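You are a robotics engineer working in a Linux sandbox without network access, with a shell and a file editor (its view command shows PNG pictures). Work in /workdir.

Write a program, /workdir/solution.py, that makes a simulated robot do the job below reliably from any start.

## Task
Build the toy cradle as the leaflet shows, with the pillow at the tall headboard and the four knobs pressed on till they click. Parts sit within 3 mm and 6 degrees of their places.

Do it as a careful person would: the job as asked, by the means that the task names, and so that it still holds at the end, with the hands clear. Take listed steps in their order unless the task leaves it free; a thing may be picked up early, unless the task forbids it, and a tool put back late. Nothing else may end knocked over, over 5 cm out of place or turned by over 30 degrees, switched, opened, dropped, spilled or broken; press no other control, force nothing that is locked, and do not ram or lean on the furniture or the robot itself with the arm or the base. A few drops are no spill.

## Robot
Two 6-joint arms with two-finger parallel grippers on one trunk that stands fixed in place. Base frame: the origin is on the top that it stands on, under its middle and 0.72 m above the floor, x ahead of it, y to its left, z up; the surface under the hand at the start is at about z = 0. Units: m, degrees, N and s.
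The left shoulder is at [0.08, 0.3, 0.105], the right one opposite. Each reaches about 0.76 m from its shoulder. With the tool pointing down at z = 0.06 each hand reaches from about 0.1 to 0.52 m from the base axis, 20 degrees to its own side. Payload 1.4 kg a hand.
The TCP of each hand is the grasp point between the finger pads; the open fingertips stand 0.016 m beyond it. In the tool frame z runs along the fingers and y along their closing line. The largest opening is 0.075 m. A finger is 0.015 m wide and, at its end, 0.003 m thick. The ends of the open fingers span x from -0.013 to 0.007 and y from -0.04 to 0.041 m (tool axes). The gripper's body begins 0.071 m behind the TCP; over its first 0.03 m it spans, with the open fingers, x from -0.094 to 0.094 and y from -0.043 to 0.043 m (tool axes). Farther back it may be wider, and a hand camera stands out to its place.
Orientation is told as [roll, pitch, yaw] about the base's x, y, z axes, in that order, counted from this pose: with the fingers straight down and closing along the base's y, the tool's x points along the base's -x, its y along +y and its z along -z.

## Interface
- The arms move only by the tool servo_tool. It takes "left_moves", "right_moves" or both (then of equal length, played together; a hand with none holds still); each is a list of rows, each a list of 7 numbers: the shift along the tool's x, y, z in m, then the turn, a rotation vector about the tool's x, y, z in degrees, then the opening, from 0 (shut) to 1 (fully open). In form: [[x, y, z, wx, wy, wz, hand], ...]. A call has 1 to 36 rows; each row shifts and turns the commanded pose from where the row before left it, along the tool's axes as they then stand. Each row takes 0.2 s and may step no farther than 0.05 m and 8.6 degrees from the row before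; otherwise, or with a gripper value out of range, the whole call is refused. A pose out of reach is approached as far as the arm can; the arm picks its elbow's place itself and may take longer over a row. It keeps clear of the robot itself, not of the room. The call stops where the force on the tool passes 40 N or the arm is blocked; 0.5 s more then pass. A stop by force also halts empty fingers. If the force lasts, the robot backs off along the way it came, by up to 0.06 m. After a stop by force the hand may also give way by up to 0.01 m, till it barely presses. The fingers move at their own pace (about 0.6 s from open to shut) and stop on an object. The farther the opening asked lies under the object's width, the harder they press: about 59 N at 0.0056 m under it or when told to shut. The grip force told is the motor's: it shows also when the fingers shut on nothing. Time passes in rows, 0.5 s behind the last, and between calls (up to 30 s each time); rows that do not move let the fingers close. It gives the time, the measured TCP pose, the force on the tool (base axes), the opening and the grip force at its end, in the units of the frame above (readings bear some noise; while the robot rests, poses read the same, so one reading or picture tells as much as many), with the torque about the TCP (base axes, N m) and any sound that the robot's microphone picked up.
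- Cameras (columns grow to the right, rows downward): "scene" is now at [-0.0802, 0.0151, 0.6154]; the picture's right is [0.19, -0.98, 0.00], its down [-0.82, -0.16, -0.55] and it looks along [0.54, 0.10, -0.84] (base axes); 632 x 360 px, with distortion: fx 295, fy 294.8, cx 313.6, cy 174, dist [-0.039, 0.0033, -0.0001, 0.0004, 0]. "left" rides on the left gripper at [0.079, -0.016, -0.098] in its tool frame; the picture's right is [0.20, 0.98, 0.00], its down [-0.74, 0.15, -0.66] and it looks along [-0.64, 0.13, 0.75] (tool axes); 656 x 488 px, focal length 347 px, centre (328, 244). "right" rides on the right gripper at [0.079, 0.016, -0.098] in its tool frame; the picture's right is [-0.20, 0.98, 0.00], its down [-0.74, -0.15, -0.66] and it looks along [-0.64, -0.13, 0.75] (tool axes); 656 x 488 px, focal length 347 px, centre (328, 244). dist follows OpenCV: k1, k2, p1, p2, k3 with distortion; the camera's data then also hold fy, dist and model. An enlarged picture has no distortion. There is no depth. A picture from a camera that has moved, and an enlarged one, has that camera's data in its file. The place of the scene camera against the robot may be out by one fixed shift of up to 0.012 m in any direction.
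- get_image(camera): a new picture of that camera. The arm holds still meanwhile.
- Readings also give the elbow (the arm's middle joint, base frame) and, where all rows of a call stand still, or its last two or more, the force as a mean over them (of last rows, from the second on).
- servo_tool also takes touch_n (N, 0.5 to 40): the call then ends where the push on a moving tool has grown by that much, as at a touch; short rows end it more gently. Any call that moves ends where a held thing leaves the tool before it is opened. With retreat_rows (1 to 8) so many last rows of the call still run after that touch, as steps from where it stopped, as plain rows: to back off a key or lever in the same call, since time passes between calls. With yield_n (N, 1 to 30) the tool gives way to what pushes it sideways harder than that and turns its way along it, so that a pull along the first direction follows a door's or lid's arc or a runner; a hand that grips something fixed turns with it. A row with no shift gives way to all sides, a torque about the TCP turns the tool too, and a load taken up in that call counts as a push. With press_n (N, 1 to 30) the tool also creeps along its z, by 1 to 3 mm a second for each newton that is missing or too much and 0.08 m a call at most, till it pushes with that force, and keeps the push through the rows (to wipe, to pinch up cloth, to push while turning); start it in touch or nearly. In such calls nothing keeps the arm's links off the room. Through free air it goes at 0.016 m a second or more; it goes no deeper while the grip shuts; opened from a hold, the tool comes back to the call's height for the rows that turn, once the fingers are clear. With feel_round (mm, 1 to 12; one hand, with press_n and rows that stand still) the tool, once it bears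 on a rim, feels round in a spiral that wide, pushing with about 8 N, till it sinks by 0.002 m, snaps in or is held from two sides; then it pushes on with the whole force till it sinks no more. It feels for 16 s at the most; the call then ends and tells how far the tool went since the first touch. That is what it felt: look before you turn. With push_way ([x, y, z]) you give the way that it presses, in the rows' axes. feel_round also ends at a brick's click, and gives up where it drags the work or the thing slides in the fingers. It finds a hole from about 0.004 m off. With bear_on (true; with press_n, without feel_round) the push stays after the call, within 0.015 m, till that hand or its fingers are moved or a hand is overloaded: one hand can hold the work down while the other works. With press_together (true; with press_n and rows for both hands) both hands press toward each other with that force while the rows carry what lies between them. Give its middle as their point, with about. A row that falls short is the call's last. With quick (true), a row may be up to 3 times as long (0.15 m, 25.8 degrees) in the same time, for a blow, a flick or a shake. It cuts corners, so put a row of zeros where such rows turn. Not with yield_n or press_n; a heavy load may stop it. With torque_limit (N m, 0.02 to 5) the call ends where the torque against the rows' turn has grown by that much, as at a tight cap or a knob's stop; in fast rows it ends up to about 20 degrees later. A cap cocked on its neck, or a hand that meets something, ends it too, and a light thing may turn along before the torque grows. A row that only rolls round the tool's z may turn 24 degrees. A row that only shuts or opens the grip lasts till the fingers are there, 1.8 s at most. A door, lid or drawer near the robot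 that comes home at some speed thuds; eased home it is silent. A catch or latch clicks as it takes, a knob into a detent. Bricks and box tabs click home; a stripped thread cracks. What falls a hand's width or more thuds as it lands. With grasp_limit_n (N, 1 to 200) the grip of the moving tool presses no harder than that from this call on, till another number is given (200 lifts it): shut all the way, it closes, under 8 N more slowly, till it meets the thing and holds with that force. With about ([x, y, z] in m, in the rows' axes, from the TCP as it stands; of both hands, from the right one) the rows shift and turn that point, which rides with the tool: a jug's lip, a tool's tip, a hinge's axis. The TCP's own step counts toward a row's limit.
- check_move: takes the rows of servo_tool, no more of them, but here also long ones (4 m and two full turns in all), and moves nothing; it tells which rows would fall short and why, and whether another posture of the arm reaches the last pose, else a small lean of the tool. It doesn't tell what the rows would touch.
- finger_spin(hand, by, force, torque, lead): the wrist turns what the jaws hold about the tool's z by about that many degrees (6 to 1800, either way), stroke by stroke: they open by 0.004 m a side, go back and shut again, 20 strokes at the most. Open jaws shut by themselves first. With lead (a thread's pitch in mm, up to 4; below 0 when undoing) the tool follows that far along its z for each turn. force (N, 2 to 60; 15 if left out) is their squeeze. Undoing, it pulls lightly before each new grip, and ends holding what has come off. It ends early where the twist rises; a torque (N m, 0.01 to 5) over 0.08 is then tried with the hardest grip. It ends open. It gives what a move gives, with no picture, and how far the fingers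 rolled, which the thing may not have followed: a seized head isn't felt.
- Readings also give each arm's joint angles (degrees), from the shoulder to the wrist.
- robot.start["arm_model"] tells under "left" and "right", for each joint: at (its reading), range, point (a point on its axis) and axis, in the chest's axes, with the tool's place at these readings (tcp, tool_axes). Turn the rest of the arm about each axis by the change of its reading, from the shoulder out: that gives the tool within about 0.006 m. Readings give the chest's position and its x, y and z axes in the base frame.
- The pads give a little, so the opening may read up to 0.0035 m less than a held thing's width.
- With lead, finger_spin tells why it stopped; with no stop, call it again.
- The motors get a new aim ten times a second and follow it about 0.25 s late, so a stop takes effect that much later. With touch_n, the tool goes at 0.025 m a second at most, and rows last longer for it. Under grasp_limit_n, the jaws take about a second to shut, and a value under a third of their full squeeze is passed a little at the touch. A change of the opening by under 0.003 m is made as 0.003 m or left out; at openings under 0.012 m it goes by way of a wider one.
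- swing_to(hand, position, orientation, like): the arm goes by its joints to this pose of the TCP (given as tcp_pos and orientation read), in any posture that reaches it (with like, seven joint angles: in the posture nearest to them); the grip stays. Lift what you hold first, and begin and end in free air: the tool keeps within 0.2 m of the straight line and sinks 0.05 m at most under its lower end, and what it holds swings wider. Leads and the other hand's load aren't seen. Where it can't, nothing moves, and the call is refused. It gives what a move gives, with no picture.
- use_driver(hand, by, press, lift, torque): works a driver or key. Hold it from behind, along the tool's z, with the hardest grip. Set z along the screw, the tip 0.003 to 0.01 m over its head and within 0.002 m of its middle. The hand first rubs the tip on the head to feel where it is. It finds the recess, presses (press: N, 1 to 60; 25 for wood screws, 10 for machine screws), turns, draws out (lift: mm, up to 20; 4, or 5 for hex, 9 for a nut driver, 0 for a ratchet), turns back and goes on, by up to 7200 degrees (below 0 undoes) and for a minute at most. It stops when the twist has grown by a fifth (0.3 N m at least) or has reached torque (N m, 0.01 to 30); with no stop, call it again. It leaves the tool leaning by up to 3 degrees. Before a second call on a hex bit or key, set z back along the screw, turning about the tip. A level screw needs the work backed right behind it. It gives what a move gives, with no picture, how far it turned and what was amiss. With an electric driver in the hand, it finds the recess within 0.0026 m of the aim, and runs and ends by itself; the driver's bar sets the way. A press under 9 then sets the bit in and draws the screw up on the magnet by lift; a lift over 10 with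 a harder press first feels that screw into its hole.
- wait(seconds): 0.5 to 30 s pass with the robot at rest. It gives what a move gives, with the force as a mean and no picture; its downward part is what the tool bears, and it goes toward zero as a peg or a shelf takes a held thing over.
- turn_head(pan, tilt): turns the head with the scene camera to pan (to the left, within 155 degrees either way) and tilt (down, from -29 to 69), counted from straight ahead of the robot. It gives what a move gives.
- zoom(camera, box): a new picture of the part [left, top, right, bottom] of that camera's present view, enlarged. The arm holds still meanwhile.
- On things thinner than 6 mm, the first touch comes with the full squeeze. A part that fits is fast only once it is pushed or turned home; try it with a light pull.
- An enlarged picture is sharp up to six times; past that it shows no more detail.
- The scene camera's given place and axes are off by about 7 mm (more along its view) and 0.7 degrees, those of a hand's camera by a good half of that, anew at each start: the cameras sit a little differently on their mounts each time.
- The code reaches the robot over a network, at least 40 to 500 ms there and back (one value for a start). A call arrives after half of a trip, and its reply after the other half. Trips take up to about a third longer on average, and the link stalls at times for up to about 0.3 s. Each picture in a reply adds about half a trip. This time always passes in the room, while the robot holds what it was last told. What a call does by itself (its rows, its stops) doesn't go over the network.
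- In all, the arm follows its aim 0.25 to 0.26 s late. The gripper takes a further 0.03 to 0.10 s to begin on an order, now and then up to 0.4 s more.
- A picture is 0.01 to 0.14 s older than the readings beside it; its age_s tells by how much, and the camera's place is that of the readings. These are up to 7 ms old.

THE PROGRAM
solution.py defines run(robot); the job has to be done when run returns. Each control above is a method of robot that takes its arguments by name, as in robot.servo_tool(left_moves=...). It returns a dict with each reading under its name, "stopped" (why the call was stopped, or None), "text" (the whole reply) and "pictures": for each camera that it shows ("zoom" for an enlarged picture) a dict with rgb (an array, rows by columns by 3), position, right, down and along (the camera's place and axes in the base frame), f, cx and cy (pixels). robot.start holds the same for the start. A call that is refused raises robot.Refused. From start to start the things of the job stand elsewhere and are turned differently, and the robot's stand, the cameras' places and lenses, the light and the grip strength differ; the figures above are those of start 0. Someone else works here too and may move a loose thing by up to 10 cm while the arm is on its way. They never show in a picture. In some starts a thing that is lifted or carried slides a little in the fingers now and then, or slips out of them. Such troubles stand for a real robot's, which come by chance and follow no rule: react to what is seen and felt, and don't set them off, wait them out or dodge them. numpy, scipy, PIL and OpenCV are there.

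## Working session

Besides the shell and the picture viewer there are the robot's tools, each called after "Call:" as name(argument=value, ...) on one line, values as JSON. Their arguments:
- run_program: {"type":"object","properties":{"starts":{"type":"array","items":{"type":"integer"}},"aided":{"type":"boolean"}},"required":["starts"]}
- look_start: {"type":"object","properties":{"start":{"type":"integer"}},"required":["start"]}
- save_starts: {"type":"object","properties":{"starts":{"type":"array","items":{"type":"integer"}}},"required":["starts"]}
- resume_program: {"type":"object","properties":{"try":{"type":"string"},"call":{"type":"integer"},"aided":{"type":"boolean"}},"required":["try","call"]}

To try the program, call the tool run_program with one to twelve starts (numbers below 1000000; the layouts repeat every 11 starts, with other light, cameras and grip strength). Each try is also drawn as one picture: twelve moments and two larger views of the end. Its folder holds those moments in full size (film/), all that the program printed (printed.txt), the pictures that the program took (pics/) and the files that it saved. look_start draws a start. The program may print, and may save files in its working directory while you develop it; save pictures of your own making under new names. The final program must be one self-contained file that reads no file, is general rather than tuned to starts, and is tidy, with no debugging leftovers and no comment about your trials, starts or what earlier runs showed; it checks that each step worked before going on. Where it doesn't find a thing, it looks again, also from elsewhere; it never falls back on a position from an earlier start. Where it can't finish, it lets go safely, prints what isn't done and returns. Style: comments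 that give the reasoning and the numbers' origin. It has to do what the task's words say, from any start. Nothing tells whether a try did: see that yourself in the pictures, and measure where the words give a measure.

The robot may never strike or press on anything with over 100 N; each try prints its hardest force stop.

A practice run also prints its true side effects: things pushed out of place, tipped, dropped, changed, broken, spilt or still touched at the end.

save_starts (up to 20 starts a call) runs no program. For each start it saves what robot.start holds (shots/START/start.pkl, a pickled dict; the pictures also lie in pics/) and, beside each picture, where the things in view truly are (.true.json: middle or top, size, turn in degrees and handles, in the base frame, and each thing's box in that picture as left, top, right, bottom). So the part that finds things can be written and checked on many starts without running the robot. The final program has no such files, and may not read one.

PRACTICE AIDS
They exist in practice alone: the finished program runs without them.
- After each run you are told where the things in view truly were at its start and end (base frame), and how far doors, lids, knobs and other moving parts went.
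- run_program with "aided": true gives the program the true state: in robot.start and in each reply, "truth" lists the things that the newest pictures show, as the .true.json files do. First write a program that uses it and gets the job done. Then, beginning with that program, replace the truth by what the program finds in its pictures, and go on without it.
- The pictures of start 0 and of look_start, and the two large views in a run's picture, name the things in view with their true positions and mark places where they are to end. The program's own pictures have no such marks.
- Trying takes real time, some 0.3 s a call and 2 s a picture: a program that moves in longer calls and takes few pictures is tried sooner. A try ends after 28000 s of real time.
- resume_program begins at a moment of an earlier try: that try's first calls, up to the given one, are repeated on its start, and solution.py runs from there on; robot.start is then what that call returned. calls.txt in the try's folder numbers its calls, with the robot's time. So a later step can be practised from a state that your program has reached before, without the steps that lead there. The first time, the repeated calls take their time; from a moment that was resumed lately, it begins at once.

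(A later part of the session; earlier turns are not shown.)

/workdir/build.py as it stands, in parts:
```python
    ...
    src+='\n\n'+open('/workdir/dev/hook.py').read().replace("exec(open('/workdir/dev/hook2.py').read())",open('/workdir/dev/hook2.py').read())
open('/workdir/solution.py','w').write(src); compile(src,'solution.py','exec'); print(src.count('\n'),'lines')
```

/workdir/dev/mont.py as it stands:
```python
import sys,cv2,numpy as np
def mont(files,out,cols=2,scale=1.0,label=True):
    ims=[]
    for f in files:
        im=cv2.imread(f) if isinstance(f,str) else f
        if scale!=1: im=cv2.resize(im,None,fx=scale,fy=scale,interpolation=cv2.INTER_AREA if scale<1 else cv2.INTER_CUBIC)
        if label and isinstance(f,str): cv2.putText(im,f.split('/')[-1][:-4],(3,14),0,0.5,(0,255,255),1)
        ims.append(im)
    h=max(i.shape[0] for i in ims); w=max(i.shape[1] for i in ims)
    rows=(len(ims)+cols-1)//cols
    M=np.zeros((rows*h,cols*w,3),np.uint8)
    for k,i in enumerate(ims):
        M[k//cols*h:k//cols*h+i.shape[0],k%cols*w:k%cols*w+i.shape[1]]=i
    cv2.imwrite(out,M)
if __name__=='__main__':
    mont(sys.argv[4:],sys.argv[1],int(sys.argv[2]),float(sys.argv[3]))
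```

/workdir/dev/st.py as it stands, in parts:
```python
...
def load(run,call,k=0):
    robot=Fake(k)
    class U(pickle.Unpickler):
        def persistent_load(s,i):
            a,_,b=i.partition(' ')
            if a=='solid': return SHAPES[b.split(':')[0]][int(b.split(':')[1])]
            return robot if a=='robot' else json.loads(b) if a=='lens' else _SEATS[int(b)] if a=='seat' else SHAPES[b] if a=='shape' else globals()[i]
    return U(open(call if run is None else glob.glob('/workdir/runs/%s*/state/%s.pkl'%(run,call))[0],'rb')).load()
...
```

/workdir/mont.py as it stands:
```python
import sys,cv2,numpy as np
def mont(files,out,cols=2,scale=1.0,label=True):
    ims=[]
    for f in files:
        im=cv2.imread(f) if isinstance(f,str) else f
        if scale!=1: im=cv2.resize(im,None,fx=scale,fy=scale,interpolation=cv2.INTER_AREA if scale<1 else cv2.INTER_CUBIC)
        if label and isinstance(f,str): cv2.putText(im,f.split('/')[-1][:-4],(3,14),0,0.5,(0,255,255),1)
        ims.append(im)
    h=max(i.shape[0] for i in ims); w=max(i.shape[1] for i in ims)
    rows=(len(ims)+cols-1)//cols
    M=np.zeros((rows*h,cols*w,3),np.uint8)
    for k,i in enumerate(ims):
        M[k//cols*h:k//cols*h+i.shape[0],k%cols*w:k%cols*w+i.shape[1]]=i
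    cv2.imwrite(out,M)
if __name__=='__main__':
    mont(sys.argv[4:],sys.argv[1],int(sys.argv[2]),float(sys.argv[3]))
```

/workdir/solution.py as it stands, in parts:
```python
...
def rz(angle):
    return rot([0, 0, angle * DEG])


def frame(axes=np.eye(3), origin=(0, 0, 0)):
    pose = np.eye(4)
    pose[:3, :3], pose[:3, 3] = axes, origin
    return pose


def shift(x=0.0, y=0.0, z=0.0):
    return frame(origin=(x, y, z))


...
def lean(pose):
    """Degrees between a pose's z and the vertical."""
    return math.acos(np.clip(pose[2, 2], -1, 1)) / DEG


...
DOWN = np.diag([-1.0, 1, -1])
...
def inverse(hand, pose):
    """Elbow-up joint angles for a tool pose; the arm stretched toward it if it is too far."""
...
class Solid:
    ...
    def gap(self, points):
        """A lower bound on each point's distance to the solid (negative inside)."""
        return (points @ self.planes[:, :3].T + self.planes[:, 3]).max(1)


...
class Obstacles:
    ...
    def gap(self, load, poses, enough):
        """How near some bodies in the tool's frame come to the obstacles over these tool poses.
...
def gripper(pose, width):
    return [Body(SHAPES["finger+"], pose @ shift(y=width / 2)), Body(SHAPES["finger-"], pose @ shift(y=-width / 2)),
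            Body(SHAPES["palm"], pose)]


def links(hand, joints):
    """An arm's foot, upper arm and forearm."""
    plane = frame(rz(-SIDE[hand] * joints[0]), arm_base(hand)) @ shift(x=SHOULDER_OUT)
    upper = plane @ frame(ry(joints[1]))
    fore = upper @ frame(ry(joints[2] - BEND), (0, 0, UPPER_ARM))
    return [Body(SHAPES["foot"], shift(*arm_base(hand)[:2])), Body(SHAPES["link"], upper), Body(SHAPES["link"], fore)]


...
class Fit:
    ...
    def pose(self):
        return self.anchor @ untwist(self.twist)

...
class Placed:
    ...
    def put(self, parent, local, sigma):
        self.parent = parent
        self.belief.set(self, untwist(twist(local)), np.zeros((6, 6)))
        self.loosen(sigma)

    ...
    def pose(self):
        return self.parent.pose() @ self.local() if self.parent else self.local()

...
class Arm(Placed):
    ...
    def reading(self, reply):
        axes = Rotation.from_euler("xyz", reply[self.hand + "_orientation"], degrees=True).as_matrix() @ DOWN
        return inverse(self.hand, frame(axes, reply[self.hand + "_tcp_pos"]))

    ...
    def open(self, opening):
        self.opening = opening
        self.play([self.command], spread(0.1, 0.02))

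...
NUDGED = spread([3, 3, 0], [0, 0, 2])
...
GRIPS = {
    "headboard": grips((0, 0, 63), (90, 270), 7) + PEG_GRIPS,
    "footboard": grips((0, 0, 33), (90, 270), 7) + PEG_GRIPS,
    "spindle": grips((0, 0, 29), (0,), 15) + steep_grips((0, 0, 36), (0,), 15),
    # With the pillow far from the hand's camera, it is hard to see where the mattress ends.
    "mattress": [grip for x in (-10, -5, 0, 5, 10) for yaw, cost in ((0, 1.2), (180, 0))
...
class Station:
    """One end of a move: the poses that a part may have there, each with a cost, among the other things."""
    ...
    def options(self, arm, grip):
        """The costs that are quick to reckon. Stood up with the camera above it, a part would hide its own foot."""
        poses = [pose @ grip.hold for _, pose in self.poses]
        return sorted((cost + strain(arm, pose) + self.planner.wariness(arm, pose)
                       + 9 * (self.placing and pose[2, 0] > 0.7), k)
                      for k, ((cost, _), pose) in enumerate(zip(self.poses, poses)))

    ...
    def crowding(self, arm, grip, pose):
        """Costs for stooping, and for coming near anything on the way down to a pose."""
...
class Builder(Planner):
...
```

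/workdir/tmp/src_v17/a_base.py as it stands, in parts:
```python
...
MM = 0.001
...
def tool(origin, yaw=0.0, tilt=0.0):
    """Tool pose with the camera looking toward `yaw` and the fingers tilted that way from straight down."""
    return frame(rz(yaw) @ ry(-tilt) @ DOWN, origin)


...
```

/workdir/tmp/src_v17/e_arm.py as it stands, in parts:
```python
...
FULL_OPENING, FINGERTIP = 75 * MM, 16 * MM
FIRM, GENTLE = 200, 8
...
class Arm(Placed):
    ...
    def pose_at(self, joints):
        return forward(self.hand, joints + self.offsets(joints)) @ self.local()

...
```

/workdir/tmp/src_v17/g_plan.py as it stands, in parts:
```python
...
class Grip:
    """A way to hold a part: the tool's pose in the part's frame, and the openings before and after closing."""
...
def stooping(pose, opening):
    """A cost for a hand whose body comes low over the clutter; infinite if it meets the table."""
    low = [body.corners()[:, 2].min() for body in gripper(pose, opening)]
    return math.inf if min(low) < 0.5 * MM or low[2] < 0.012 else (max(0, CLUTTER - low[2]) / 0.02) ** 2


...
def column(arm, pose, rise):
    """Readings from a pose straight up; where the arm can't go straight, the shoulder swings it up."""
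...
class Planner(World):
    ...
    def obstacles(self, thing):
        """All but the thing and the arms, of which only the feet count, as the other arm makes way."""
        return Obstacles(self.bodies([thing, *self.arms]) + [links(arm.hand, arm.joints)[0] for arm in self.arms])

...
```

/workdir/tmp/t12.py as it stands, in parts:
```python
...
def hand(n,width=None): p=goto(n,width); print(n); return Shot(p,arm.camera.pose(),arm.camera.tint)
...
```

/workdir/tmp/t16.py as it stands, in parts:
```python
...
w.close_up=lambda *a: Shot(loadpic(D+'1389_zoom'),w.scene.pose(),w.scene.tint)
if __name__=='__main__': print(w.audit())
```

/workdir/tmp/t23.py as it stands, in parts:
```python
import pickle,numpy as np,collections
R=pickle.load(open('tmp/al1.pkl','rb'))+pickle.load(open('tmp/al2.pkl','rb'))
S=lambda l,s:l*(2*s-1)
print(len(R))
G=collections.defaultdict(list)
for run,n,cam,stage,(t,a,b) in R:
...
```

```bash
cd /workdir && cat dev/t_plan2.py | head -60; sed -n 112,143p src/b_shapes.py; cat dev/hook.py | head -70
```

```text
exec(open('/workdir/dev/off.py').read()); exec(open('/workdir/dev/st.py').read())
runs=['030_start%d'%k for k in range(22,28)]+['028_start17','029_start18','028_start19','028_start31','028_start21']
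for run in runs[int(sys.argv[1])::2]:
    c=min(int(os.path.basename(f)[:-4]) for f in glob.glob('/workdir/runs/%s/state/*.pkl'%run)); w=load(run,c); w.tried=[]; t0=time.time(); out=[]
    for t in w.sought: t.strayed=False; t.haunts=[]
    for step in STEPS:
        while w.open_seats(step):
            seats=w.open_seats(step); sp=[t for t in w.of_kind(step[0].kind) if not t.seat]
            m=min(w.moves(sp,seats[:1]),key=lambda m:m.cost); t=m.source.thing
            out.append('%s%s%.1f'%(t.kind[0],m.arm.hand[0].upper() if m.cost<1e9 else '?',m.cost))
            if t.kind=='mattress':
                out.append('[%s]'%' '.join('%.1f'%w.stroking(t,w.floor.pose()@seats[0].pose,w.floor.pose()[:3,:3]@v)[0] for v in ([.008,0,0],[0,.01,0])))
            t.seat=seats[0]; t.put(w.floor,seats[0].pose,IN_ITS_HOLE)
    print(run,' '.join(out),'%.0fs'%(time.time()-t0),flush=True)
             hole(3.6, 0, 0, -0.02)],
    # An A3 sheet leaning back on a prop; the origin is the middle of its lower edge.
    "leaflet": [Solid([[x + t, y, z] for x, z in ((0, 0), (154, 258)) for y in (-210, 210) for t in (0, 1)], WHITE),
                Solid([[x, y, z] for x, z in ((6, 0), (156, 250), (193, 0)) for y in (-205, 205)], WHITE, vague=True)],
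    "finger+": finger(1),
    "finger-": finger(-1),
    # The gripper's body, the wrist, and the camera on its boom.
    "palm": [block(centre, size, DARK, vague=True) for centre, size in (
        ((-44, 0, -101), (104, 110, 35)), ((-44, 0, -210), (70, 70, 110)), ((30, 0, -135), (90, 50, 25)))]
    + [Solid([[x, y, z] for x, z in ((95, -80), (61, -110), (78, -131), (112, -100)) for y in (-40, 40)],
             DARK, vague=True)],
    "link": [block((0, 0, -30), (85, 85, 320), DARK, 15, vague=True)],
    "foot": [block((0, 0, 0), (110, 110, 130), DARK, 15, vague=True), block((0, 0, 0), (75, 200, 6), DARK, vague=True)],
    "mast": [block((-20, 0, 0), (110, 100, 45), DARK, 10, vague=True),
             block((-30, 0, 0), (80, 60, 300), DARK, vague=True)],
}


class Body:
    """Some solids at a pose."""

    def __init__(self, solids, pose):
        self.solids, self.pose = solids, pose

    def moved(self, move):
        return Body(self.solids, move @ self.pose)

    def corners(self):
        return apply(self.pose, np.vstack([solid.corners for solid in self.solids]))


MAST = Body(SHAPES["mast"], np.eye(4))
# dev instrumentation, appended by build.py in dev builds only
import time as _t, pickle as _p, traceback as _tb, os as _os
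np.set_printoptions(precision=2,suppress=True,linewidth=200)
_CPU=_t.process_time()+700; _LOG=None; _N=[0]; _CALL=[0]; _CLOCK=[0]
def say(*a):
    global _LOG
    if _LOG is None: _LOG=open('log.txt','w')
    print('%4d'%_CALL[0],*a,file=_LOG,flush=True)
def tw(x): return np.r_[x[:3]*1000,x[3:]/DEG]
def brief(P): return '(%.1f %.1f %.1f yaw %.1f lean %.1f)'%(*(P[:3,3]*1000),heading(P[:3,0]),lean(P))
def label(t): return getattr(t,'kind',None) or getattr(t,'hand',None) or getattr(t,'name','?')
def _draw(fit,txt):
    im=fit.shot.rgb[:,:,::-1].astype(np.uint8).copy(); m=fit.marks
    if len(m)>=8:
        for u,h in zip(m.shot.project(m.points)[0],fit.hits): cv2.circle(im,tuple((u*4).round().astype(int)),4,(0,255,0) if h else (0,0,255),-1,cv2.LINE_AA,2)
    cv2.putText(im,txt,(3,im.shape[0]-6),0,0.5,(0,255,255),1); _os.makedirs('fits',exist_ok=True); cv2.imwrite('fits/%03d.jpg'%_N[0],im,[1,80])
def _wrap(cls,name,after=None,before=None):
    f=getattr(cls,name)
    def g(*a,**k):
        try:
            if before: before(*a,**k)
        except Exception: say('HOOKERR',_tb.format_exc())
        try: r=f(*a,**k)
        except Exception as e:
            if not getattr(e,'_said',0): e._said=1; say('!!',name,type(e).__name__,e, '' if isinstance(e,Setback) else _tb.format_exc())
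            raise
        try:
            if after: after(r,*a,**k)
        except Exception: say('HOOKERR',_tb.format_exc())
        return r
    setattr(cls,name,g)
def _m(fit,w,shot,cam,thing,extra=None):
    _N[0]+=1; t='#%d %s sees %s n=%d sup %.2f fill %.2f sur %.1f%s'%(_N[0],cam.name,label(thing),len(fit.marks),fit.support,fit.fill(),fit.surprise,'' if extra is None else ' +%.0f'%(extra[0]*1000))
    say('     ',t,tw(fit.twist)); _draw(fit,t); _keep(fit,t)
import zlib as _z
_wrap(Shot,'__init__',lambda r,s,p,pose,t: setattr(s,'crc',_z.crc32(np.ascontiguousarray(p['rgb']).tobytes())))
def _keep(fit,t):
    s=fit.shot; _P(open('fits/%03d.pkl'%_N[0],'wb')).dump(dict(t=t,crc=s.crc,f=s.f,middle=s.middle,pose=s.pose,bodies=fit.bodies,others=fit.others,anchor=fit.anchor,prior=fit.prior,twist=fit.twist))
_wrap(World,'measure',_m)
_wrap(World,'see',lambda r,w,s,c,t,*a,**k: r or say('      see ->',r,label(t)))
_wrap(World,'guesses',lambda r,w,s,k,*a,**kk: say('guess',[('%.2f'%sc,brief(p)) for sc,p in r.items()]))
_wrap(World,'seek',lambda r,w,c,o,t,*a,**k: say('seek',t.kind,r,brief(t.pose())))
class _Spy:
    def __init__(s,r): s._r=r; s.truth={}
    def __getattr__(s,n):
        f=getattr(s._r,n)
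        if n in('start','Refused'): return f
        def g(**k):
            if _t.process_time()>_CPU: raise RuntimeError('dev limit')
            r=f(**k); _CALL[0]+=1; _CLOCK[0]=r.get('clock',_CLOCK[0])
            odd=[l for l in r['text'].split('\n') if l and not l.startswith(('left_','right_','chest','head pan','clock','left joints allow','right joints allow'))] if n not in('zoom','get_image') else []
            if odd or r['stopped']: say('   >>',n,r['stopped'],odd)
            if r.get('truth'): s.truth=r['truth']
            return r
        return g
exec(open('/workdir/dev/hook2.py').read())
_run=run
def run(robot):
    t=_t.process_time()
    try: _run(_Spy(robot))
    except Exception as e: say('CRASH',_tb.format_exc()); print('CRASH',repr(e)[:80])
    finally: say('END clock',_CLOCK[0],'cpu %.0f'%(_t.process_time()-t))
```

```bash
cd /workdir && cat dev/off.py; cat dev/st.py; cat > tmp/foot.py <<'EOF'
import sys,time
exec(open('/workdir/solution.py').read())
class R:
    start={h+k:v for h,s in (('left',1),('right',-1)) for k,v in (('_orientation',[0,0,0]),('_tcp_pos',[.398,.294*s,.12]),('_width',.075))}
    class Refused(Exception): pass
w=Builder(R())
w.floor.put(None,frame(rz(-90),(.308,.108,0)),NUDGED); w.floor.found=True
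k=[t for t in w.sought if t.kind=='knob'][0]
k.found=True
def probe(x,y,verbose=False):
    k.put(None,shift(x,y,0),NUDGED)
    s=Station(w,k,k.pose(),False)
    ways=s.ways(GRIPS['knob'])
    print('%.3f %.3f'%(x,y),len(ways),[(round(c,1),a.hand) for c,a,g in ways[:3]],flush=True)
    if verbose:
      for arm in w.arms:
        for g in GRIPS['knob'][:7]:
            for c,i in s.options(arm,g)[:24]:
                if c<math.inf:
                    P=s.poses[i][1]@g.hold
                    print(arm.hand,'tilt',round(lean(P@frame(DOWN))),'spin',i*15,'strain %.1f'%c,[round(v,1) for v in s.crowding(arm,g,P)],inverse(arm.hand,P).round(),
                     'gaps',[round(1000*Obstacles([b]).gap(gripper(np.eye(4),g.opening),[P],.05)) for b in links(arm.hand,inverse(arm.hand,P))[:2]])
if __name__=='__main__':
    probe(.169,-.261); probe(.169,-.317,True)
EOF
python3 tmp/foot.py 2>&1 | head -90
```

```text
import sys,glob,json,pickle,time
sys.path.insert(0,'/workdir/dev')
for f in sorted(glob.glob('/workdir/src/*.py')): exec(compile(open(f).read(),f,'exec'))
from mont import mont
np.set_printoptions(precision=2,suppress=True,linewidth=170)
def campose(p): return frame(Rotation.from_matrix(np.array([p['right'],p['down'],p['along']]).T).as_matrix(),p['position'])
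def brief(P): return '(%.0f %.0f %.0f y%.0f)'%(*(P[:3,3]*1000),heading(P[:3,0]))
def loadpic(f):
    p=json.load(open(f+'.json')); p['rgb']=cv2.imread(f+'.png')[:,:,::-1].copy(); return p
class Fake:
    class Refused(Exception): pass
    def __init__(s,k): s.start=pickle.load(open('/workdir/shots/%d/start.pkl'%k,'rb'))
def world(k,cls=None):
    w=(cls or World)(Fake(k)); p=loadpic(sorted(glob.glob('/workdir/runs/013_start%d/pics/*_zoom.png'%k))[0][:-4])
    w.belief.value[w.scene]=campose(p)
    for arm in w.arms:
        s=SIDE[arm.hand]; arm.joints=arm.command=inverse(arm.hand,tool((0.06,s*0.56,0.2),s*90,20))
    return w,Shot(p,campose(p),w.scene.tint)
def truth(k):
    seen=[]
    for x in glob.glob(f'/workdir/shots/{k}/pics/*.true.json'):
        for t in json.load(open(x))['things']:
            e=(t['name'].replace('cradle ',''),*t['centre'][:2],t['yaw'])
            if e not in seen: seen.append(e)
    if k==1: seen.append(('knob',.262,-.483,0))
    if k==5: seen.append(('knob',.16,-.5,0))
    fb=[e for e in seen if e[0]=='footboard'][0]; H=frame(rz(fb[3]+180),(fb[1],fb[2],0))@shift(-.0211)
    out=[(e[0],frame(rz(e[3]+(180 if e[0]=='mattress' else 0)),(e[1],e[2],0))) for e in seen if e[0] in('floor','mattress','rail','knob')]
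    return out+[('holder',H)]
# offline access to saved states: exec after off.py
import io
_SEATS=sum(STEPS,[])
def load(run,call,k=0):
    robot=Fake(k)
    class U(pickle.Unpickler):
        def persistent_load(s,i):
            a,_,b=i.partition(' ')
            if a=='solid': return SHAPES[b.split(':')[0]][int(b.split(':')[1])]
            return robot if a=='robot' else json.loads(b) if a=='lens' else _SEATS[int(b)] if a=='seat' else SHAPES[b] if a=='shape' else globals()[i]
    return U(open(call if run is None else glob.glob('/workdir/runs/%s*/state/%s.pkl'%(run,call))[0],'rb')).load()
def tw(x): return np.r_[x[:3]*1000,x[3:]/DEG]
def draw(fit,s=1):
    im=cv2.resize(fit.shot.rgb[:,:,::-1].astype(np.uint8),None,fx=s,fy=s,interpolation=cv2.INTER_CUBIC); m=fit.marks
    if len(m)>=8:
        for u,h in zip(m.shot.project(m.points)[0],fit.hits): cv2.circle(im,tuple(((u+.5)*s*4-2).round().astype(int)),4,(0,255,0) if h else (0,0,255),-1,cv2.LINE_AA,2)
    return im

import zlib,os
_CRC={}
def picture(run,crc):
    d='/workdir/runs/'+run
    if run not in _CRC:
        if not os.path.exists(d+'/crc.json'): json.dump({zlib.crc32(np.ascontiguousarray(cv2.imread(f)[:,:,::-1]).tobytes()):f for f in glob.glob(d+'/pics/*.png')},open(d+'/crc.json','w'))
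        _CRC[run]=json.load(open(d+'/crc.json'))
    return cv2.imread(_CRC[run][str(crc)])[:,:,::-1].copy()
def refit(run,n,prior=None):
    d=load(None,'/workdir/runs/%s/fits/%03d.pkl'%(run,n)); m=d['middle']+.5
    s=shot_of(run,d)
    return Fit(s,d['bodies'],d['others'],d['anchor'],d['prior'] if prior is None else prior),d

_TINT={}; NOTINT=[0]
def shot_of(run,d):
    cam=d['t'].split()[1]; m=d['middle']+.5
    if (run,cam) not in _TINT: _TINT[run,cam]=colour_cast(loadpic('/workdir/runs/%s/pics/000_%s'%(run.replace('027','026'),cam)))
    return Shot(dict(rgb=picture(run,d['crc']),f=d['f'],cx=m[0],cy=m[1]),d['pose'],_TINT[run,cam]*(1-NOTINT[0]))
Traceback (most recent call last):
  File "/workdir/tmp/foot.py", line 6, in <module>
    w=Builder(R())
  File "<string>", line 1618, in __init__
  File "<string>", line 1459, in __init__
  File "<string>", line 1029, in __init__
  File "<string>", line 857, in __init__
  File "<string>", line 796, in __init__
KeyError: 'pictures'
```

```bash
cd /workdir && python3 - <<'EOF'
s=open('tmp/foot.py').read()
a=s.index('class R:'); b=s.index('w=Builder')
s=s[:a]+"import pickle\nclass R:\n    start=pickle.load(open('/workdir/shots/6/start.pkl','rb'))\n    class Refused(Exception): pass\n"+s[b:]
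open('tmp/foot.py','w').write(s)
EOF
python3 tmp/foot.py 2>&1 | head -120
```

```text
0.169 -0.261 1 [(np.float64(4.3), 'left')]
0.169 -0.317 0 []
left tilt 40 spin 285 strain 2.2 [np.float64(2.0), inf, 0.0, 0.0, 0.0] [81. 58. 48. 34. 94.  4.] gaps [50, 50]
left tilt 40 spin 270 strain 2.5 [np.float64(2.0), inf, 0.0, 0.0, 0.0] [78. 59. 47. 35. 83. -9.] gaps [50, 50]
left tilt 40 spin 300 strain 3.9 [np.float64(2.0), inf, 0.0, 0.0, 0.0] [ 83.  61.  42.  39. 105.  18.] gaps [50, 50]
right tilt 20 spin 345 strain 0.0 [0.0, np.float64(0.3), inf, 0.0, 0.0] [-12.   1. 135.  64.  89.   3.] gaps [4, -20]
right tilt 20 spin 0 strain 0.0 [0.0, 0.0, inf, 0.0, 0.0] [ -5.   1. 135.  64.  92.  -4.] gaps [10, -21]
right tilt 20 spin 330 strain 0.1 [0.0, np.float64(1.7), inf, 0.0, 0.0] [-19.   0. 135.  64.  86.  10.] gaps [2, -26]
right tilt 20 spin 15 strain 0.1 [0.0, np.float64(0.3), inf, 0.0, 0.0] [  3.   0. 136.  64.  94. -12.] gaps [4, -27]
right tilt 20 spin 315 strain 0.1 [0.0, np.float64(1.7), inf, 0.0, 0.0] [-26.  -1. 137.  63.  84.  18.] gaps [2, -28]
right tilt 20 spin 30 strain 0.1 [0.0, np.float64(1.7), inf, 0.0, 0.0] [ 10.  -2. 137.  63.  97. -19.] gaps [2, -24]
right tilt 20 spin 300 strain 0.2 [0.0, np.float64(0.0), inf, 0.0, 0.0] [-34.  -4. 139.  63.  81.  25.] gaps [6, -11]
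right tilt 20 spin 45 strain 0.2 [0.0, np.float64(1.7), inf, 0.0, 0.0] [ 17.  -5. 140.  62.  99. -26.] gaps [2, -9]
right tilt 20 spin 285 strain 0.3 [0.0, 0.0, inf, 0.0, 0.0] [-41.  -8. 143.  62.  79.  33.] gaps [11, 2]
right tilt 20 spin 60 strain 0.3 [0.0, 0.0, inf, 0.0, 0.0] [ 24.  -8. 143.  62. 101. -34.] gaps [7, 4]
right tilt 20 spin 270 strain 0.4 [0.0, inf, inf, 0.0, 0.0] [-48. -12. 146.  61.  77.  40.] gaps [-1, 3]
right tilt 20 spin 75 strain 0.4 [0.0, np.float64(0.0), inf, 0.0, 0.0] [ 31. -13. 147.  61. 104. -42.] gaps [6, 0]
right tilt 20 spin 255 strain 0.6 [0.0, inf, inf, 0.0, 0.0] [-55. -18. 150.  61.  75.  48.] gaps [-8, -11]
right tilt 20 spin 90 strain 0.6 [0.0, inf, inf, 0.0, 0.0] [ 38. -20. 151.  62. 106. -50.] gaps [-1, -13]
right tilt 20 spin 240 strain 0.7 [0.0, inf, inf, 0.0, 0.0] [-62. -26. 154.  63.  73.  57.] gaps [-18, -15]
right tilt 20 spin 105 strain 0.8 [0.0, inf, inf, 0.0, 0.0] [ 45. -27. 155.  63. 107. -58.] gaps [-16, -18]
right tilt 20 spin 225 strain 1.1 [0.0, inf, inf, 0.0, 0.0] [-68. -35. 158.  65.  72.  65.] gaps [-30, -27]
right tilt 20 spin 120 strain 1.2 [0.0, inf, inf, 0.0, 0.0] [ 52. -37. 158.  66. 109. -67.] gaps [-32, -28]
right tilt 20 spin 210 strain 1.6 [0.0, inf, inf, 0.0, 0.0] [-74. -46. 161.  70.  71.  75.] gaps [-44, -33]
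right tilt 20 spin 135 strain 1.8 [0.0, inf, inf, 0.0, 0.0] [ 58. -48. 161.  71. 109. -77.] gaps [-47, -33]
right tilt 20 spin 195 strain 2.9 [0.0, inf, inf, 0.0, 0.0] [-79. -59. 163.  77.  70.  86.] gaps [-53, -32]
right tilt 20 spin 150 strain 3.2 [0.0, inf, inf, 0.0, 0.0] [ 61. -61. 163.  78. 110. -89.] gaps [-52, -30]
right tilt 10 spin 345 strain 0.0 [0.0, inf, inf, 0.0, 0.0] [-11. -11. 140.  60.  89.   4.] gaps [-9, -36]
right tilt 10 spin 0 strain 0.0 [0.0, inf, inf, 0.0, 0.0] [ -5. -11. 140.  60.  91.  -5.] gaps [-9, -37]
right tilt 10 spin 330 strain 0.0 [0.0, inf, inf, 0.0, 0.0] [-17. -11. 141.  60.  88.  12.] gaps [-9, -40]
right tilt 10 spin 15 strain 0.0 [0.0, inf, inf, 0.0, 0.0] [  1. -12. 141.  60.  92. -14.] gaps [-9, -41]
right tilt 10 spin 315 strain 0.1 [0.0, inf, inf, 0.0, 0.0] [-23. -13. 142.  60.  86.  21.] gaps [-9, -27]
right tilt 10 spin 30 strain 0.1 [0.0, inf, inf, 0.0, 0.0] [  7. -13. 142.  60.  94. -23.] gaps [-9, -24]
right tilt 10 spin 300 strain 0.2 [0.0, inf, inf, 0.0, 0.0] [-29. -15. 144.  60.  85.  30.] gaps [-9, -10]
right tilt 10 spin 45 strain 0.2 [0.0, inf, inf, 0.0, 0.0] [ 13. -16. 144.  60.  95. -32.] gaps [-5, -7]
right tilt 10 spin 285 strain 0.3 [0.0, np.float64(1.5), inf, 0.0, 0.0] [-35. -19. 146.  60.  84.  40.] gaps [3, 5]
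right tilt 10 spin 60 strain 0.3 [0.0, np.float64(0.0), inf, 0.0, 0.0] [ 18. -19. 146.  61.  97. -41.] gaps [6, 3]
right tilt 10 spin 270 strain 0.4 [0.0, inf, inf, 0.0, 0.0] [-40. -23. 149.  61.  82.  49.] gaps [-1, -6]
right tilt 10 spin 75 strain 0.5 [0.0, np.float64(1.5), inf, 0.0, 0.0] [ 23. -24. 149.  61.  98. -51.] gaps [3, -8]
right tilt 10 spin 255 strain 0.6 [0.0, inf, inf, 0.0, 0.0] [-45. -28. 151.  62.  81.  60.] gaps [-8, -11]
right tilt 10 spin 90 strain 0.7 [0.0, inf, inf, 0.0, 0.0] [ 28. -29. 152.  62.  99. -62.] gaps [-1, -10]
right tilt 10 spin 240 strain 0.9 [0.0, inf, inf, 0.0, 0.0] [-49. -35. 154.  64.  81.  71.] gaps [-18, -13]
right tilt 10 spin 105 strain 1.0 [0.0, inf, inf, 0.0, 0.0] [ 32. -36. 154.  65. 100. -73.] gaps [-16, -15]
right tilt 10 spin 225 strain 1.3 [0.0, inf, inf, 0.0, 0.0] [-51. -42. 156.  67.  80.  84.] gaps [-30, -25]
right tilt 10 spin 120 strain 1.4 [0.0, inf, inf, 0.0, 0.0] [ 34. -44. 157.  67. 100. -86.] gaps [-32, -28]
right tilt 10 spin 210 strain 2.1 [0.0, inf, inf, 0.0, 0.0] [-51. -50. 158.  71.  80.  99.] gaps [-44, -39]
right tilt 10 spin 135 strain 2.3 [0.0, inf, inf, 0.0, 0.0] [  33.  -52.  159.   71.  100. -102.] gaps [-46, -42]
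right tilt 0 spin 345 strain 0.0 [0.0, inf, inf, 0.0, 0.0] [-11. -23. 146.  57.  90.   4.] gaps [-24, -33]
right tilt 0 spin 0 strain 0.0 [0.0, inf, inf, 0.0, 0.0] [ -6. -23. 146.  57.  90.  -6.] gaps [-24, -33]
right tilt 0 spin 330 strain 0.0 [0.0, inf, inf, 0.0, 0.0] [-15. -24. 146.  58.  90.  15.] gaps [-24, -41]
right tilt 0 spin 15 strain 0.0 [0.0, inf, inf, 0.0, 0.0] [ -2. -24. 146.  58.  90. -17.] gaps [-24, -40]
right tilt 0 spin 315 strain 0.1 [0.0, inf, inf, 0.0, 0.0] [-19. -25. 147.  58.  90.  26.] gaps [-24, -27]
right tilt 0 spin 30 strain 0.1 [0.0, inf, inf, 0.0, 0.0] [  2. -25. 147.  58.  90. -28.] gaps [-24, -24]
right tilt 0 spin 300 strain 0.2 [0.0, inf, inf, 0.0, 0.0] [-23. -27. 148.  59.  90.  37.] gaps [-14, -9]
right tilt 0 spin 45 strain 0.2 [0.0, inf, inf, 0.0, 0.0] [  6. -27. 148.  59.  90. -39.] gaps [-5, -6]
right tilt 0 spin 285 strain 0.4 [0.0, inf, inf, 0.0, 0.0] [-26. -29. 149.  60.  90.  49.] gaps [-1, -5]
right tilt 0 spin 60 strain 0.4 [0.0, np.float64(1.6), inf, 0.0, 0.0] [  9. -29. 149.  60.  90. -51.] gaps [2, -6]
right tilt 0 spin 270 strain 0.6 [0.0, inf, inf, 0.0, 0.0] [-29. -32. 150.  62.  90.  61.] gaps [-1, -11]
right tilt 0 spin 75 strain 0.6 [0.0, inf, inf, 0.0, 0.0] [ 12. -32. 150.  62.  90. -63.] gaps [-1, -12]
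right tilt 0 spin 255 strain 0.9 [0.0, inf, inf, 0.0, 0.0] [-31. -35. 152.  64.  90.  74.] gaps [-8, -8]
right tilt 0 spin 90 strain 0.9 [0.0, inf, inf, 0.0, 0.0] [ 14. -36. 152.  64.  90. -76.] gaps [-1, -6]
right tilt 0 spin 240 strain 1.3 [0.0, inf, inf, 0.0, 0.0] [-32. -39. 153.  66.  90.  88.] gaps [-18, -8]
right tilt 0 spin 105 strain 1.4 [0.0, inf, inf, 0.0, 0.0] [ 15. -39. 153.  66.  90. -90.] gaps [-16, -9]
right tilt 0 spin 225 strain 2.0 [0.0, inf, inf, 0.0, 0.0] [-32. -43. 154.  68.  90. 103.] gaps [-29, -20]
right tilt 0 spin 120 strain 2.5 [0.0, inf, inf, 0.0, 0.0] [  14.  -43.  154.   69.   90. -106.] gaps [-32, -23]
right tilt 10 spin 345 strain 0.0 [0.0, inf, inf, 0.0, 0.0] [ -9. -37. 151.  56.  91.   5.] gaps [-42, -38]
right tilt 10 spin 0 strain 0.0 [0.0, inf, inf, 0.0, 0.0] [ -8. -37. 151.  56.  89.  -8.] gaps [-42, -39]
right tilt 10 spin 330 strain 0.1 [0.0, inf, inf, 0.0, 0.0] [-11. -37. 151.  56.  93.  19.] gaps [-42, -42]
right tilt 10 spin 15 strain 0.1 [0.0, inf, inf, 0.0, 0.0] [ -7. -37. 151.  56.  86. -21.] gaps [-42, -42]
right tilt 10 spin 315 strain 0.2 [0.0, inf, inf, 0.0, 0.0] [-12. -37. 151.  57.  95.  32.] gaps [-29, -25]
right tilt 10 spin 30 strain 0.2 [0.0, inf, inf, 0.0, 0.0] [ -5. -37. 151.  57.  84. -35.] gaps [-24, -21]
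right tilt 10 spin 300 strain 0.4 [0.0, inf, inf, 0.0, 0.0] [-13. -37. 151.  59.  97.  46.] gaps [-12, -11]
right tilt 10 spin 45 strain 0.4 [0.0, inf, inf, 0.0, 0.0] [ -4. -37. 151.  59.  82. -49.] gaps [-4, -11]
right tilt 10 spin 285 strain 0.6 [0.0, inf, inf, 0.0, 0.0] [-14. -37. 151.  61.  99.  60.] gaps [-6, -13]
right tilt 10 spin 60 strain 0.7 [0.0, inf, inf, 0.0, 0.0] [ -3. -37. 151.  61.  81. -63.] gaps [-6, -13]
right tilt 10 spin 270 strain 1.0 [0.0, inf, inf, 0.0, 0.0] [-15. -37. 151.  63. 100.  75.] gaps [-1, -12]
right tilt 10 spin 75 strain 1.0 [0.0, inf, inf, 0.0, 0.0] [ -3. -37. 151.  64.  80. -78.] gaps [-6, -11]
right tilt 10 spin 255 strain 1.4 [0.0, inf, inf, 0.0, 0.0] [-15. -37. 151.  66. 100.  90.] gaps [-8, -4]
right tilt 10 spin 90 strain 1.5 [0.0, inf, inf, 0.0, 0.0] [ -3. -37. 151.  66.  80. -93.] gaps [-1, -6]
right tilt 10 spin 240 strain 2.4 [0.0, inf, inf, 0.0, 0.0] [-15. -37. 151.  68. 100. 105.] gaps [-18, -12]
right tilt 10 spin 105 strain 3.0 [0.0, inf, inf, 0.0, 0.0] [  -3.  -37.  151.   69.   80. -108.] gaps [-16, -14]
right tilt 20 spin 345 strain 0.1 [0.0, inf, inf, 0.0, 0.0] [ -7. -52. 156.  56.  93.   7.] gaps [-45, -39]
right tilt 20 spin 0 strain 0.1 [0.0, inf, inf, 0.0, 0.0] [-11. -52. 156.  56.  86. -10.] gaps [-42, -38]
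right tilt 20 spin 330 strain 0.2 [0.0, inf, inf, 0.0, 0.0] [ -4. -51. 156.  57.  99.  25.] gaps [-46, -35]
right tilt 20 spin 15 strain 0.2 [0.0, inf, inf, 0.0, 0.0] [-14. -50. 156.  57.  80. -28.] gaps [-45, -34]
right tilt 20 spin 315 strain 0.5 [0.0, inf, inf, 0.0, 0.0] [ -1. -48. 155.  58. 104.  42.] gaps [-27, -22]
right tilt 20 spin 30 strain 0.5 [0.0, inf, inf, 0.0, 0.0] [-17. -48. 155.  59.  76. -45.] gaps [-21, -23]
right tilt 20 spin 300 strain 0.8 [0.0, inf, inf, 0.0, 0.0] [  1. -45. 154.  61. 107.  59.] gaps [-15, -22]
right tilt 20 spin 45 strain 0.9 [0.0, inf, inf, 0.0, 0.0] [-19. -44. 154.  61.  72. -62.] gaps [-16, -22]
right tilt 20 spin 285 strain 1.2 [0.0, inf, inf, 0.0, 0.0] [  2. -41. 153.  63. 109.  76.] gaps [-11, -17]
right tilt 20 spin 60 strain 1.3 [0.0, inf, inf, 0.0, 0.0] [-20. -40. 152.  64.  70. -79.] gaps [-16, -15]
right tilt 20 spin 270 strain 1.8 [0.0, inf, inf, 0.0, 0.0] [  2. -37. 151.  66. 110.  92.] gaps [-1, -7]
right tilt 20 spin 75 strain 1.9 [0.0, inf, inf, 0.0, 0.0] [-20. -36. 151.  67.  70. -95.] gaps [-8, -6]
right tilt 20 spin 255 strain 3.1 [0.0, inf, inf, 0.0, 0.0] [  2. -33. 150.  69. 109. 108.] gaps [-8, -11]
right tilt 20 spin 90 strain 3.6 [0.0, inf, inf, 0.0, 0.0] [ -19.  -32.  150.   70.   71. -110.] gaps [-1, -12]
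right tilt 30 spin 345 strain 0.4 [np.float64(0.1), inf, inf, 0.0, 0.0] [ -3. -68. 160.  59.  96.  10.] gaps [-43, -33]
right tilt 30 spin 0 strain 0.5 [np.float64(0.1), inf, inf, 0.0, 0.0] [-17. -68. 160.  59.  82. -15.] gaps [-43, -38]
right tilt 30 spin 330 strain 0.8 [np.float64(0.1), inf, inf, 0.0, 0.0] [  9. -64. 160.  60. 108.  35.] gaps [-43, -33]
right tilt 30 spin 15 strain 0.8 [np.float64(0.1), inf, inf, 0.0, 0.0] [-28. -62. 159.  60.  70. -39.] gaps [-42, -30]
right tilt 30 spin 315 strain 1.2 [np.float64(0.1), inf, inf, 0.0, 0.0] [ 16. -56. 158.  62. 116.  57.] gaps [-29, -27]
right tilt 30 spin 30 strain 1.3 [np.float64(0.1), inf, inf, 0.0, 0.0] [-35. -54. 158.  62.  63. -61.] gaps [-28, -30]
right tilt 30 spin 300 strain 1.7 [np.float64(0.1), inf, inf, 0.0, 0.0] [ 19. -47. 156.  65. 119.  78.] gaps [-24, -26]
right tilt 30 spin 45 strain 1.8 [np.float64(0.1), inf, inf, 0.0, 0.0] [-37. -45. 155.  65.  60. -81.] gaps [-28, -25]
right tilt 30 spin 285 strain 2.4 [np.float64(0.1), inf, inf, 0.0, 0.0] [ 20. -38. 153.  68. 120.  96.] gaps [-16, -16]
right tilt 30 spin 60 strain 2.5 [np.float64(0.1), inf, inf, 0.0, 0.0] [-37. -37. 153.  68.  60. -98.] gaps [-18, -13]
right tilt 30 spin 270 strain 4.1 [np.float64(0.1), inf, inf, 0.0, 0.0] [ 18. -31. 151.  70. 118. 111.] gaps [-1, -9]
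right tilt 30 spin 75 strain 4.8 [np.float64(0.1), inf, inf, 0.0, 0.0] [ -36.  -29.  150.   71.   62. -113.] gaps [-8, -10]
right tilt 40 spin 330 strain 2.1 [np.float64(2.0), inf, inf, 0.0, 0.0] [ 34. -70. 162.  68. 125.  57.] gaps [-41, -33]
right tilt 40 spin 15 strain 2.2 [np.float64(2.0), inf, inf, 0.0, 0.0] [-54. -67. 162.  68.  53. -63.] gaps [-37, -31]
right tilt 40 spin 0 strain 2.6 [np.float64(2.0), inf, inf, 0.0, 0.0] [-34. -83. 163.  65.  69. -27.] gaps [-47, -40]
right tilt 40 spin 315 strain 2.7 [np.float64(2.0), inf, inf, 0.0, 0.0] [ 40. -53. 160.  70. 130.  84.] gaps [-39, -31]
right tilt 40 spin 30 strain 2.9 [np.float64(2.0), inf, inf, 0.0, 0.0] [-58. -51. 159.  70.  50. -87.] gaps [-40, -31]
right tilt 40 spin 345 strain 2.9 [np.float64(2.0), inf, inf, 0.0, 0.0] [  9. -85. 163.  65. 105.  19.] gaps [-44, -36]
right tilt 40 spin 300 strain 3.5 [np.float64(2.0), inf, inf, 0.0, 0.0] [ 39. -40. 157.  71. 129. 102.] gaps [-32, -28]
right tilt 40 spin 45 strain 3.6 [np.float64(2.0), inf, inf, 0.0, 0.0] [ -57.  -37.  156.   71.   51. -105.] gaps [-31, -28]
```

```bash
cd /workdir && cat > tmp/foot2.py <<'EOF'
__name__='x'
exec(open('/workdir/tmp/foot.py').read())
def G(t,z=9.5): return Grip(tool(np.array([0,0,z])*MM,0,t)@shift(z=-FINGERTIP),20*MM,((t-18)/22)**2,38*MM,FIRM)
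new={t:G(t) for t in (-25,-30,-35,-40)}
old=GRIPS['knob'][:7]
xs=[.13,.15,.17,.19,.21] if sys.argv[1]=='0' else [.09,.11,.14,.16,.18]
for x in xs:
    row=[]
    for y in (-.20,-.24,-.27,-.30,-.33,-.36,-.40):
        k.put(None,shift(x,y,0),NUDGED); s=Station(w,k,k.pose(),False)
        o=s.ways(old); n=[(t,min([c for c,_,_ in s.ways([g])],default=math.inf)) for t,g in new.items()]
        row.append(('%s%4.1f'%(o[0][1].hand[0],o[0][0]) if o else '  -  ')+'|'+','.join('%2.0f'%c if c<1e9 else ' -' for t,c in n))
    print('%.2f'%x,'   '.join(row),flush=True)
EOF
time (python3 tmp/foot2.py 0 > tmp/a.txt & python3 tmp/foot2.py 1 > tmp/b.txt; wait); sort tmp/a.txt tmp/b.txt; sed -n 330,470p src/h_job.py
```

```text
0.09 l 1.2| 8,10,12, -     -  | -, -, -, -     -  | -, -, -, -     -  | -, -, -, -     -  | -, -, -, -     -  | -, -, -, -     -  | -, -, -, -
0.11 l 1.2| 7, 8,11, -     -  | -, -, -, -     -  | -, -, -, -     -  | -, -, -, -     -  | -, -, -, -     -  | -, -, -, -     -  | -, -, -, -
0.13 l 0.7| 6, 8, 9, -   l 4.6| 9,10,11, -     -  | -, -, -, -     -  | -, -, -, -     -  | -, -, -, -     -  | -, -, -, -   r 4.4| 6, 8, 9, -
0.14 l 0.7| 5, 6, 9, -   l 4.4| -,10,12, -     -  | -, -, -, -     -  | -, -, -, -     -  | -, -, -, -     -  | -, -, -, -   r 3.3| 5, 6, 9, -
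0.15 l 0.5| 4, 6, 8, -   l 4.3| -, -,13, -     -  | -, -, -, -     -  | -, -, -, -     -  | -, -, -, -     -  | -, -, -, -   r 2.0| 4, 6, 8, -
0.16 l 0.5| 4, 6, 8, -   l 3.7| 6,11,11, -   l 7.2| -, -, -, -     -  | -, -, -, -     -  | -, -, -, -   r 6.1| 6, -, -, -   r 1.0| 4, 6, 8, -
0.17 l 0.4| 4, 6, 8, -   l 2.0| 5, 6, 9, -   l 4.9| -,12,14, -   l 6.8| -, -, -, -   r 6.1| -, -, -, -   r 3.7| 4, 6, 9, -   r 1.0| 4, 6, 8, -
0.18 l 0.4| 4, 6, 8, -   l 1.0| 4, 6, 8, -   l 2.6| 5, 7,10, -   l 4.3| 5, 8,11, -   r 3.9| 5, 7,10, -   r 2.0| 4, 6, 8, -   r 0.6| 4, 6, 8, -
0.19 l 0.4| 4, 6, 8, -   l 1.1| 4, 6, 8, -   r 2.3| 4, 6, 8, -   r 3.4| 4, 6, 9, -   r 2.3| 4, 6, 8, -   r 1.1| 4, 6, 8, -   r 0.6| 4, 6, 8, -
0.21 r 0.5| 4, 6, 8, -   r 0.6| 4, 6, 8, -   r 0.6| 4, 6, 8, -   r 0.7| 4, 6, 8, -   r 0.6| 4, 6, 8, -   r 0.6| 4, 6, 8, -   r 0.5| 4, 6, 8, -
        def look(aiming=True):
            if not thing.grip.holds(arm.width):
                raise lose(thing)
            pairs = [(floor, (NUDGED, SHOVED)), (thing, (SLID, 2.5 * SLID))]
            near = self.look([arm.camera], pairs)
            floor_seen, part_seen = self.look([self.scene], pairs, near)
            if not floor_seen:
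                raise lose(floor)
            if differs(floor, planned, floor.pose(), 12, 6):
                raise Setback("the cradle has moved")
            # The way down was only checked for the part as it was held then.
            if part_seen == 0 or differs(thing, held, thing.local(), 5, 4):
                raise Setback("the " + kind + " has slid in the fingers")
            # Only the hand's own camera tells where the hand is; a chance match explains half of an outline at most.
            aligned = (near[0] or 0) > 0.65 or self.calibrate(arm, floor)
            if aiming and not aligned:
                raise Setback("the cradle isn't seen from the hand")
            return aligned

        if not look(aiming=False):
            # From high up the cradle may lie at the picture's edge.
            self.descend(arm, goal(), (height() - ENTRY[kind] + HOVER) / 2)
            look(aiming=False)
        points = apply(thing.local(), key_points(kind))
        thing.haunts = [haunt for haunt in thing.haunts if haunt[0] is not floor] + [(floor, seat.pose)]
        if kind == "mattress":
            arm.settle(column(arm, goal(), height())[-1])
            look(aiming=False)
            self.descend(arm, goal(), HOVER)
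            arm.lower(self.home_in(arm, goal, points, HOVER, 0.8 * MM, look))
            self.release(arm, thing, floor, seat.pose, LET_FALL)
        else:
            self.descend(arm, goal(), 1.5 * HOVER)
            for _ in range(4):
                clicks = arm.clicks
                arm.lower(self.home_in(arm, goal, points, HOVER, 0.5 * MM, look) + 5 * MM)
                if height() > ENTRY[kind] - 3 * MM:
                    # A peg may stick on its chamfer, as friction keeps the joints from giving way. Rocking frees them.
                    arm.shake(arm.aim(goal(ENTRY[kind] - 5 * MM)), [0.9] * 6)
                if height() < ENTRY[kind] - 3 * MM:
                    break
                arm.glide([arm.raised(arm.joints, 1.5 * HOVER)])
                floor.loosen(NUDGED)
                thing.loosen(2 * GRIPPED)
                self.misses += 1
            else:
                raise Setback("the " + kind + " didn't find its seat")
            self.sink(arm, goal, height)
            # The wrist is too weak to press a knob that is held from the side; that one gets a new grip on its peg.
            if kind == "knob" and thing.grip.from_above():
                return self.press(arm, thing, seat, clicks)
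            arm.relax()
            self.release(arm, thing, floor, seat.pose @ frame(turn[:3, :3]), LET_GO)
        floor.loosen(NUDGED)
        return self.check_seat(arm, thing, seat)

    def sink(self, arm, goal, height):
        """Goes straight down to the seat and a little beyond, rocking the joints so that none sticks.

        A rail may hang on the peg of a leaning spindle; small shifts to all sides then let it find the hole.
        """
        for left in np.linspace(height(), -1.5 * MM, 2 + int(height() / (3 * MM)))[1:]:
            arm.shake(arm.aim(goal(left)), [0.9, 0.9])
        for turn in range(0, 360, 90):
            if height() > 3 * MM:
                arm.shake(arm.aim(shift(*rz(turn) @ [3 * MM, 0, 0]) @ goal(-1.5 * MM)), [1.2, 1.2, 1.0, 1.0])
        if height() > 4 * MM:
            raise Setback("a part sticks above its seat")

    def press(self, arm, thing, seat, clicks):
        """Pushes a knob on, ever harder till it clicks, which tells more than a picture would, and lets go.

        The knobs stand beyond the rockers' flat soles, so a plumb push would rock the cradle and shake the
        mattress. This one slants to meet the table 10 mm farther in along the cradle and 18 mm across it. Play and
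        flex let the hand drift in by 4 mm; more means sliding, a drift back means rocking, and it steers against both.
        """
        rest, start = arm.joints + arm.sag, apply(arm.pose(), PINCH)
        inward_and_down = self.floor.pose()[:3, :3] * -np.r_[np.sign(seat.pose[:2, 3]), 1]
        slant, steering, deepest = np.array([0.08, 0.14]), np.zeros(2), np.zeros(2)
        for force in range(6, 46, 2):
            lead = arm.wind_up(inward_and_down @ np.r_[slant * force + steering, force])
            if arm.clicks > clicks or np.abs(lead).max() > MOST_LEAD:
                break
            arm.play([rest + lead] * 2)
            drift = (apply(arm.pose(), PINCH) - start) @ inward_and_down[:, :2]
            deepest = np.clip(drift, deepest, 4 * MM)
            steering += 0.2 / MM * (deepest - drift)
        arm.play(list(np.linspace(arm.command, rest, 8)[1:]))
        arm.relax()
        clicked = arm.clicks > clicks
        if clicked:
            self.take(thing, seat)
        # One that hasn't clicked is left on its peg for a better grip.
        self.release(arm, thing, self.floor, seat.pose, IN_ITS_HOLE if clicked else LET_GO)
        self.floor.loosen(NUDGED)
        if not clicked:
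            self.check_seat(arm, thing, seat)

    def press_anew(self, thing, seat):
        """Takes hold of a knob that sits loose on its peg, and presses it on."""
        source = Station(self, thing, thing.pose(), False)
        ways = source.ways([grip for grip in GRIPS["knob"] if grip.from_above()])
        if not ways:
            raise Setback("the knob can't be reached from above")
        # The more upright the hand, the less of the push its weak wrist has to bear.
        _, arm, grip = min(ways, key=lambda way: way[0] + 8 * way[2].hold[2, 2])
        clicks = arm.clicks
        self.seize(source, arm, grip)
        self.press(arm, thing, seat, clicks)

    def stroke(self, thing, seat):
        """Slides the mattress home under the fingertips, as they can't grip it in the cradle.

        They press lightly, so that the cradle stays put, and go 3 mm farther, as the foam springs back by that.
        """
        way = self.floor.pose()[:3, :3] @ ((seat.pose - thing.local())[:3, 3] * [1, 1, 0])
        way *= min(norm(way) + 3 * MM, 13 * MM) / max(norm(way), MM)
        _, arm, grip = self.stroking(thing, self.floor.pose() @ seat.pose, way)
        self.strokes += 1
        if not arm:
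            raise Setback("the mattress can't be reached")

        def goal():
            return shift(*-way / 2) @ self.floor.pose() @ seat.pose @ grip.hold

        def look():
            if not self.look([arm.camera], [(self.floor, (NUDGED,))])[0] and not self.calibrate(arm, self.floor):
                raise Setback("the cradle isn't seen from the hand")

        arm.opening = grip.opening
        self.approach(arm, goal(), 0.11, self.floor)
        look()
        self.descend(arm, goal(), HOVER)
        arm.lower(self.home_in(arm, goal, np.array([[0, 0, FINGERTIP]]), HOVER, MM, look))
        rest, end, force = arm.joints, apply(arm.pose(), PINCH) + way - [0, 0, MM], np.array([0, 0, -3.5])
        for _ in range(12):
            arm.shake(rest + arm.wind_up(force), [0.8, 0.8])
            left = end - apply(arm.pose(), PINCH)
            if left @ way < 0.3 * MM * norm(way):
                break
            force = np.clip(force + 0.2 / MM * left, -6, [6, 6, -3])
real	0m20.133s
user	0m37.337s
sys	0m0.084s
```

```bash
cd /workdir && cat > tmp/foot3.py <<'EOF'
__name__='x'
exec(open('/workdir/tmp/foot.py').read())
def G(t,z=9.5): return Grip(tool(np.array([0,0,z])*MM,0,t)@shift(z=-FINGERTIP),20*MM,((t-18)/22)**2,38*MM,FIRM)
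k.put(None,shift(.169,-.317,0),NUDGED); s=Station(w,k,k.pose(),False)
for arm,ts in ((w.arms[1],(-20,-25,-30,-35)),(w.arms[0],(35,40,45))):
  for t in ts:
    g=G(t); out=[]
    for c,i in s.options(arm,g):
        if c<math.inf:
            P=s.poses[i][1]@g.hold; path=column(arm,P,s.rise); hand=gripper(np.eye(4),g.opening)
            gaps=[round(1000*Obstacles([b]).gap(hand,[arm.pose_at(path[j])],.05)) for j in (0,-1) for b in links(arm.hand,path[j])[:2]]
            o=round(1000*s.obstacles.gap(hand,[arm.pose_at(j) for j in path],.05))
            out.append((min(gaps+[o+9]),i*15,gaps,o,round(stooping(P,g.opening),1),inverse(arm.hand,P).round()))
    for o in sorted(out,key=lambda o:-o[0])[:3]: print(arm.hand,t,*o)
EOF
python3 tmp/foot3.py; grep -rh -i "itself\|own " runs/0[0-6]*/log.txt 2>/dev/null | grep ">>\|Refused" | cut -c1-260 | sort | uniq -c | sort -rn | head -8
```

```text
right -20 4 60 [7, 4, 25, 16] 7 0.0 [ 24.  -8. 143.  62. 101. -34.]
right -20 2 285 [11, 2, 24, 13] 9 0.0 [-41.  -8. 143.  62.  79.  33.]
right -20 0 75 [6, 0, 23, 13] 6 0.0 [ 31. -13. 147.  61. 104. -42.]
right -25 4 75 [8, 4, 23, 13] 7 0.1 [ 35.  -8. 145.  62. 106. -38.]
right -25 2 60 [10, 2, 25, 11] 10 0.1 [ 27.  -3. 141.  63. 103. -31.]
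right -25 2 270 [2, 7, 20, 12] 2 0.1 [-51.  -7. 145.  62.  75.  36.]
right -30 7 270 [7, 7, 20, 12] 7 0.8 [-53.  -1. 143.  63.  73.  33.]
right -30 7 75 [10, 7, 23, 12] 9 0.8 [ 37.  -2. 144.  62. 108. -34.]
right -30 0 60 [14, 0, 27, 8] 14 0.8 [ 29.   3. 139.  64. 105. -28.]
right -35 4 270 [12, 4, 20, 12] 9 2.0 [-55.   5. 141.  64.  71.  30.]
right -35 4 75 [11, 4, 23, 12] 10 2.0 [ 39.   4. 142.  63. 110. -31.]
right -35 -2 60 [18, -2, 28, 4] 17 2.0 [ 30.   9. 137.  65. 107. -25.]
left 40 8 270 [50, 50, 50, 50] -1 2.0 [78. 59. 47. 35. 83. -9.]
left 40 -7 285 [50, 50, 50, 50] -16 2.0 [81. 58. 48. 34. 94.  4.]
left 40 -23 300 [50, 50, 50, 50] -32 2.0 [ 83.  61.  42.  39. 105.  18.]
left 45 12 255 [50, 50, 50, 50] 3 inf [ 76.  56.  53.  29.  70. -22.]
left 45 8 270 [50, 50, 50, 50] -1 inf [78. 53. 61. 22. 82. -8.]
left 45 -7 285 [50, 50, 50, 50] -16 inf [81. 52. 62. 21. 94.  4.]
```

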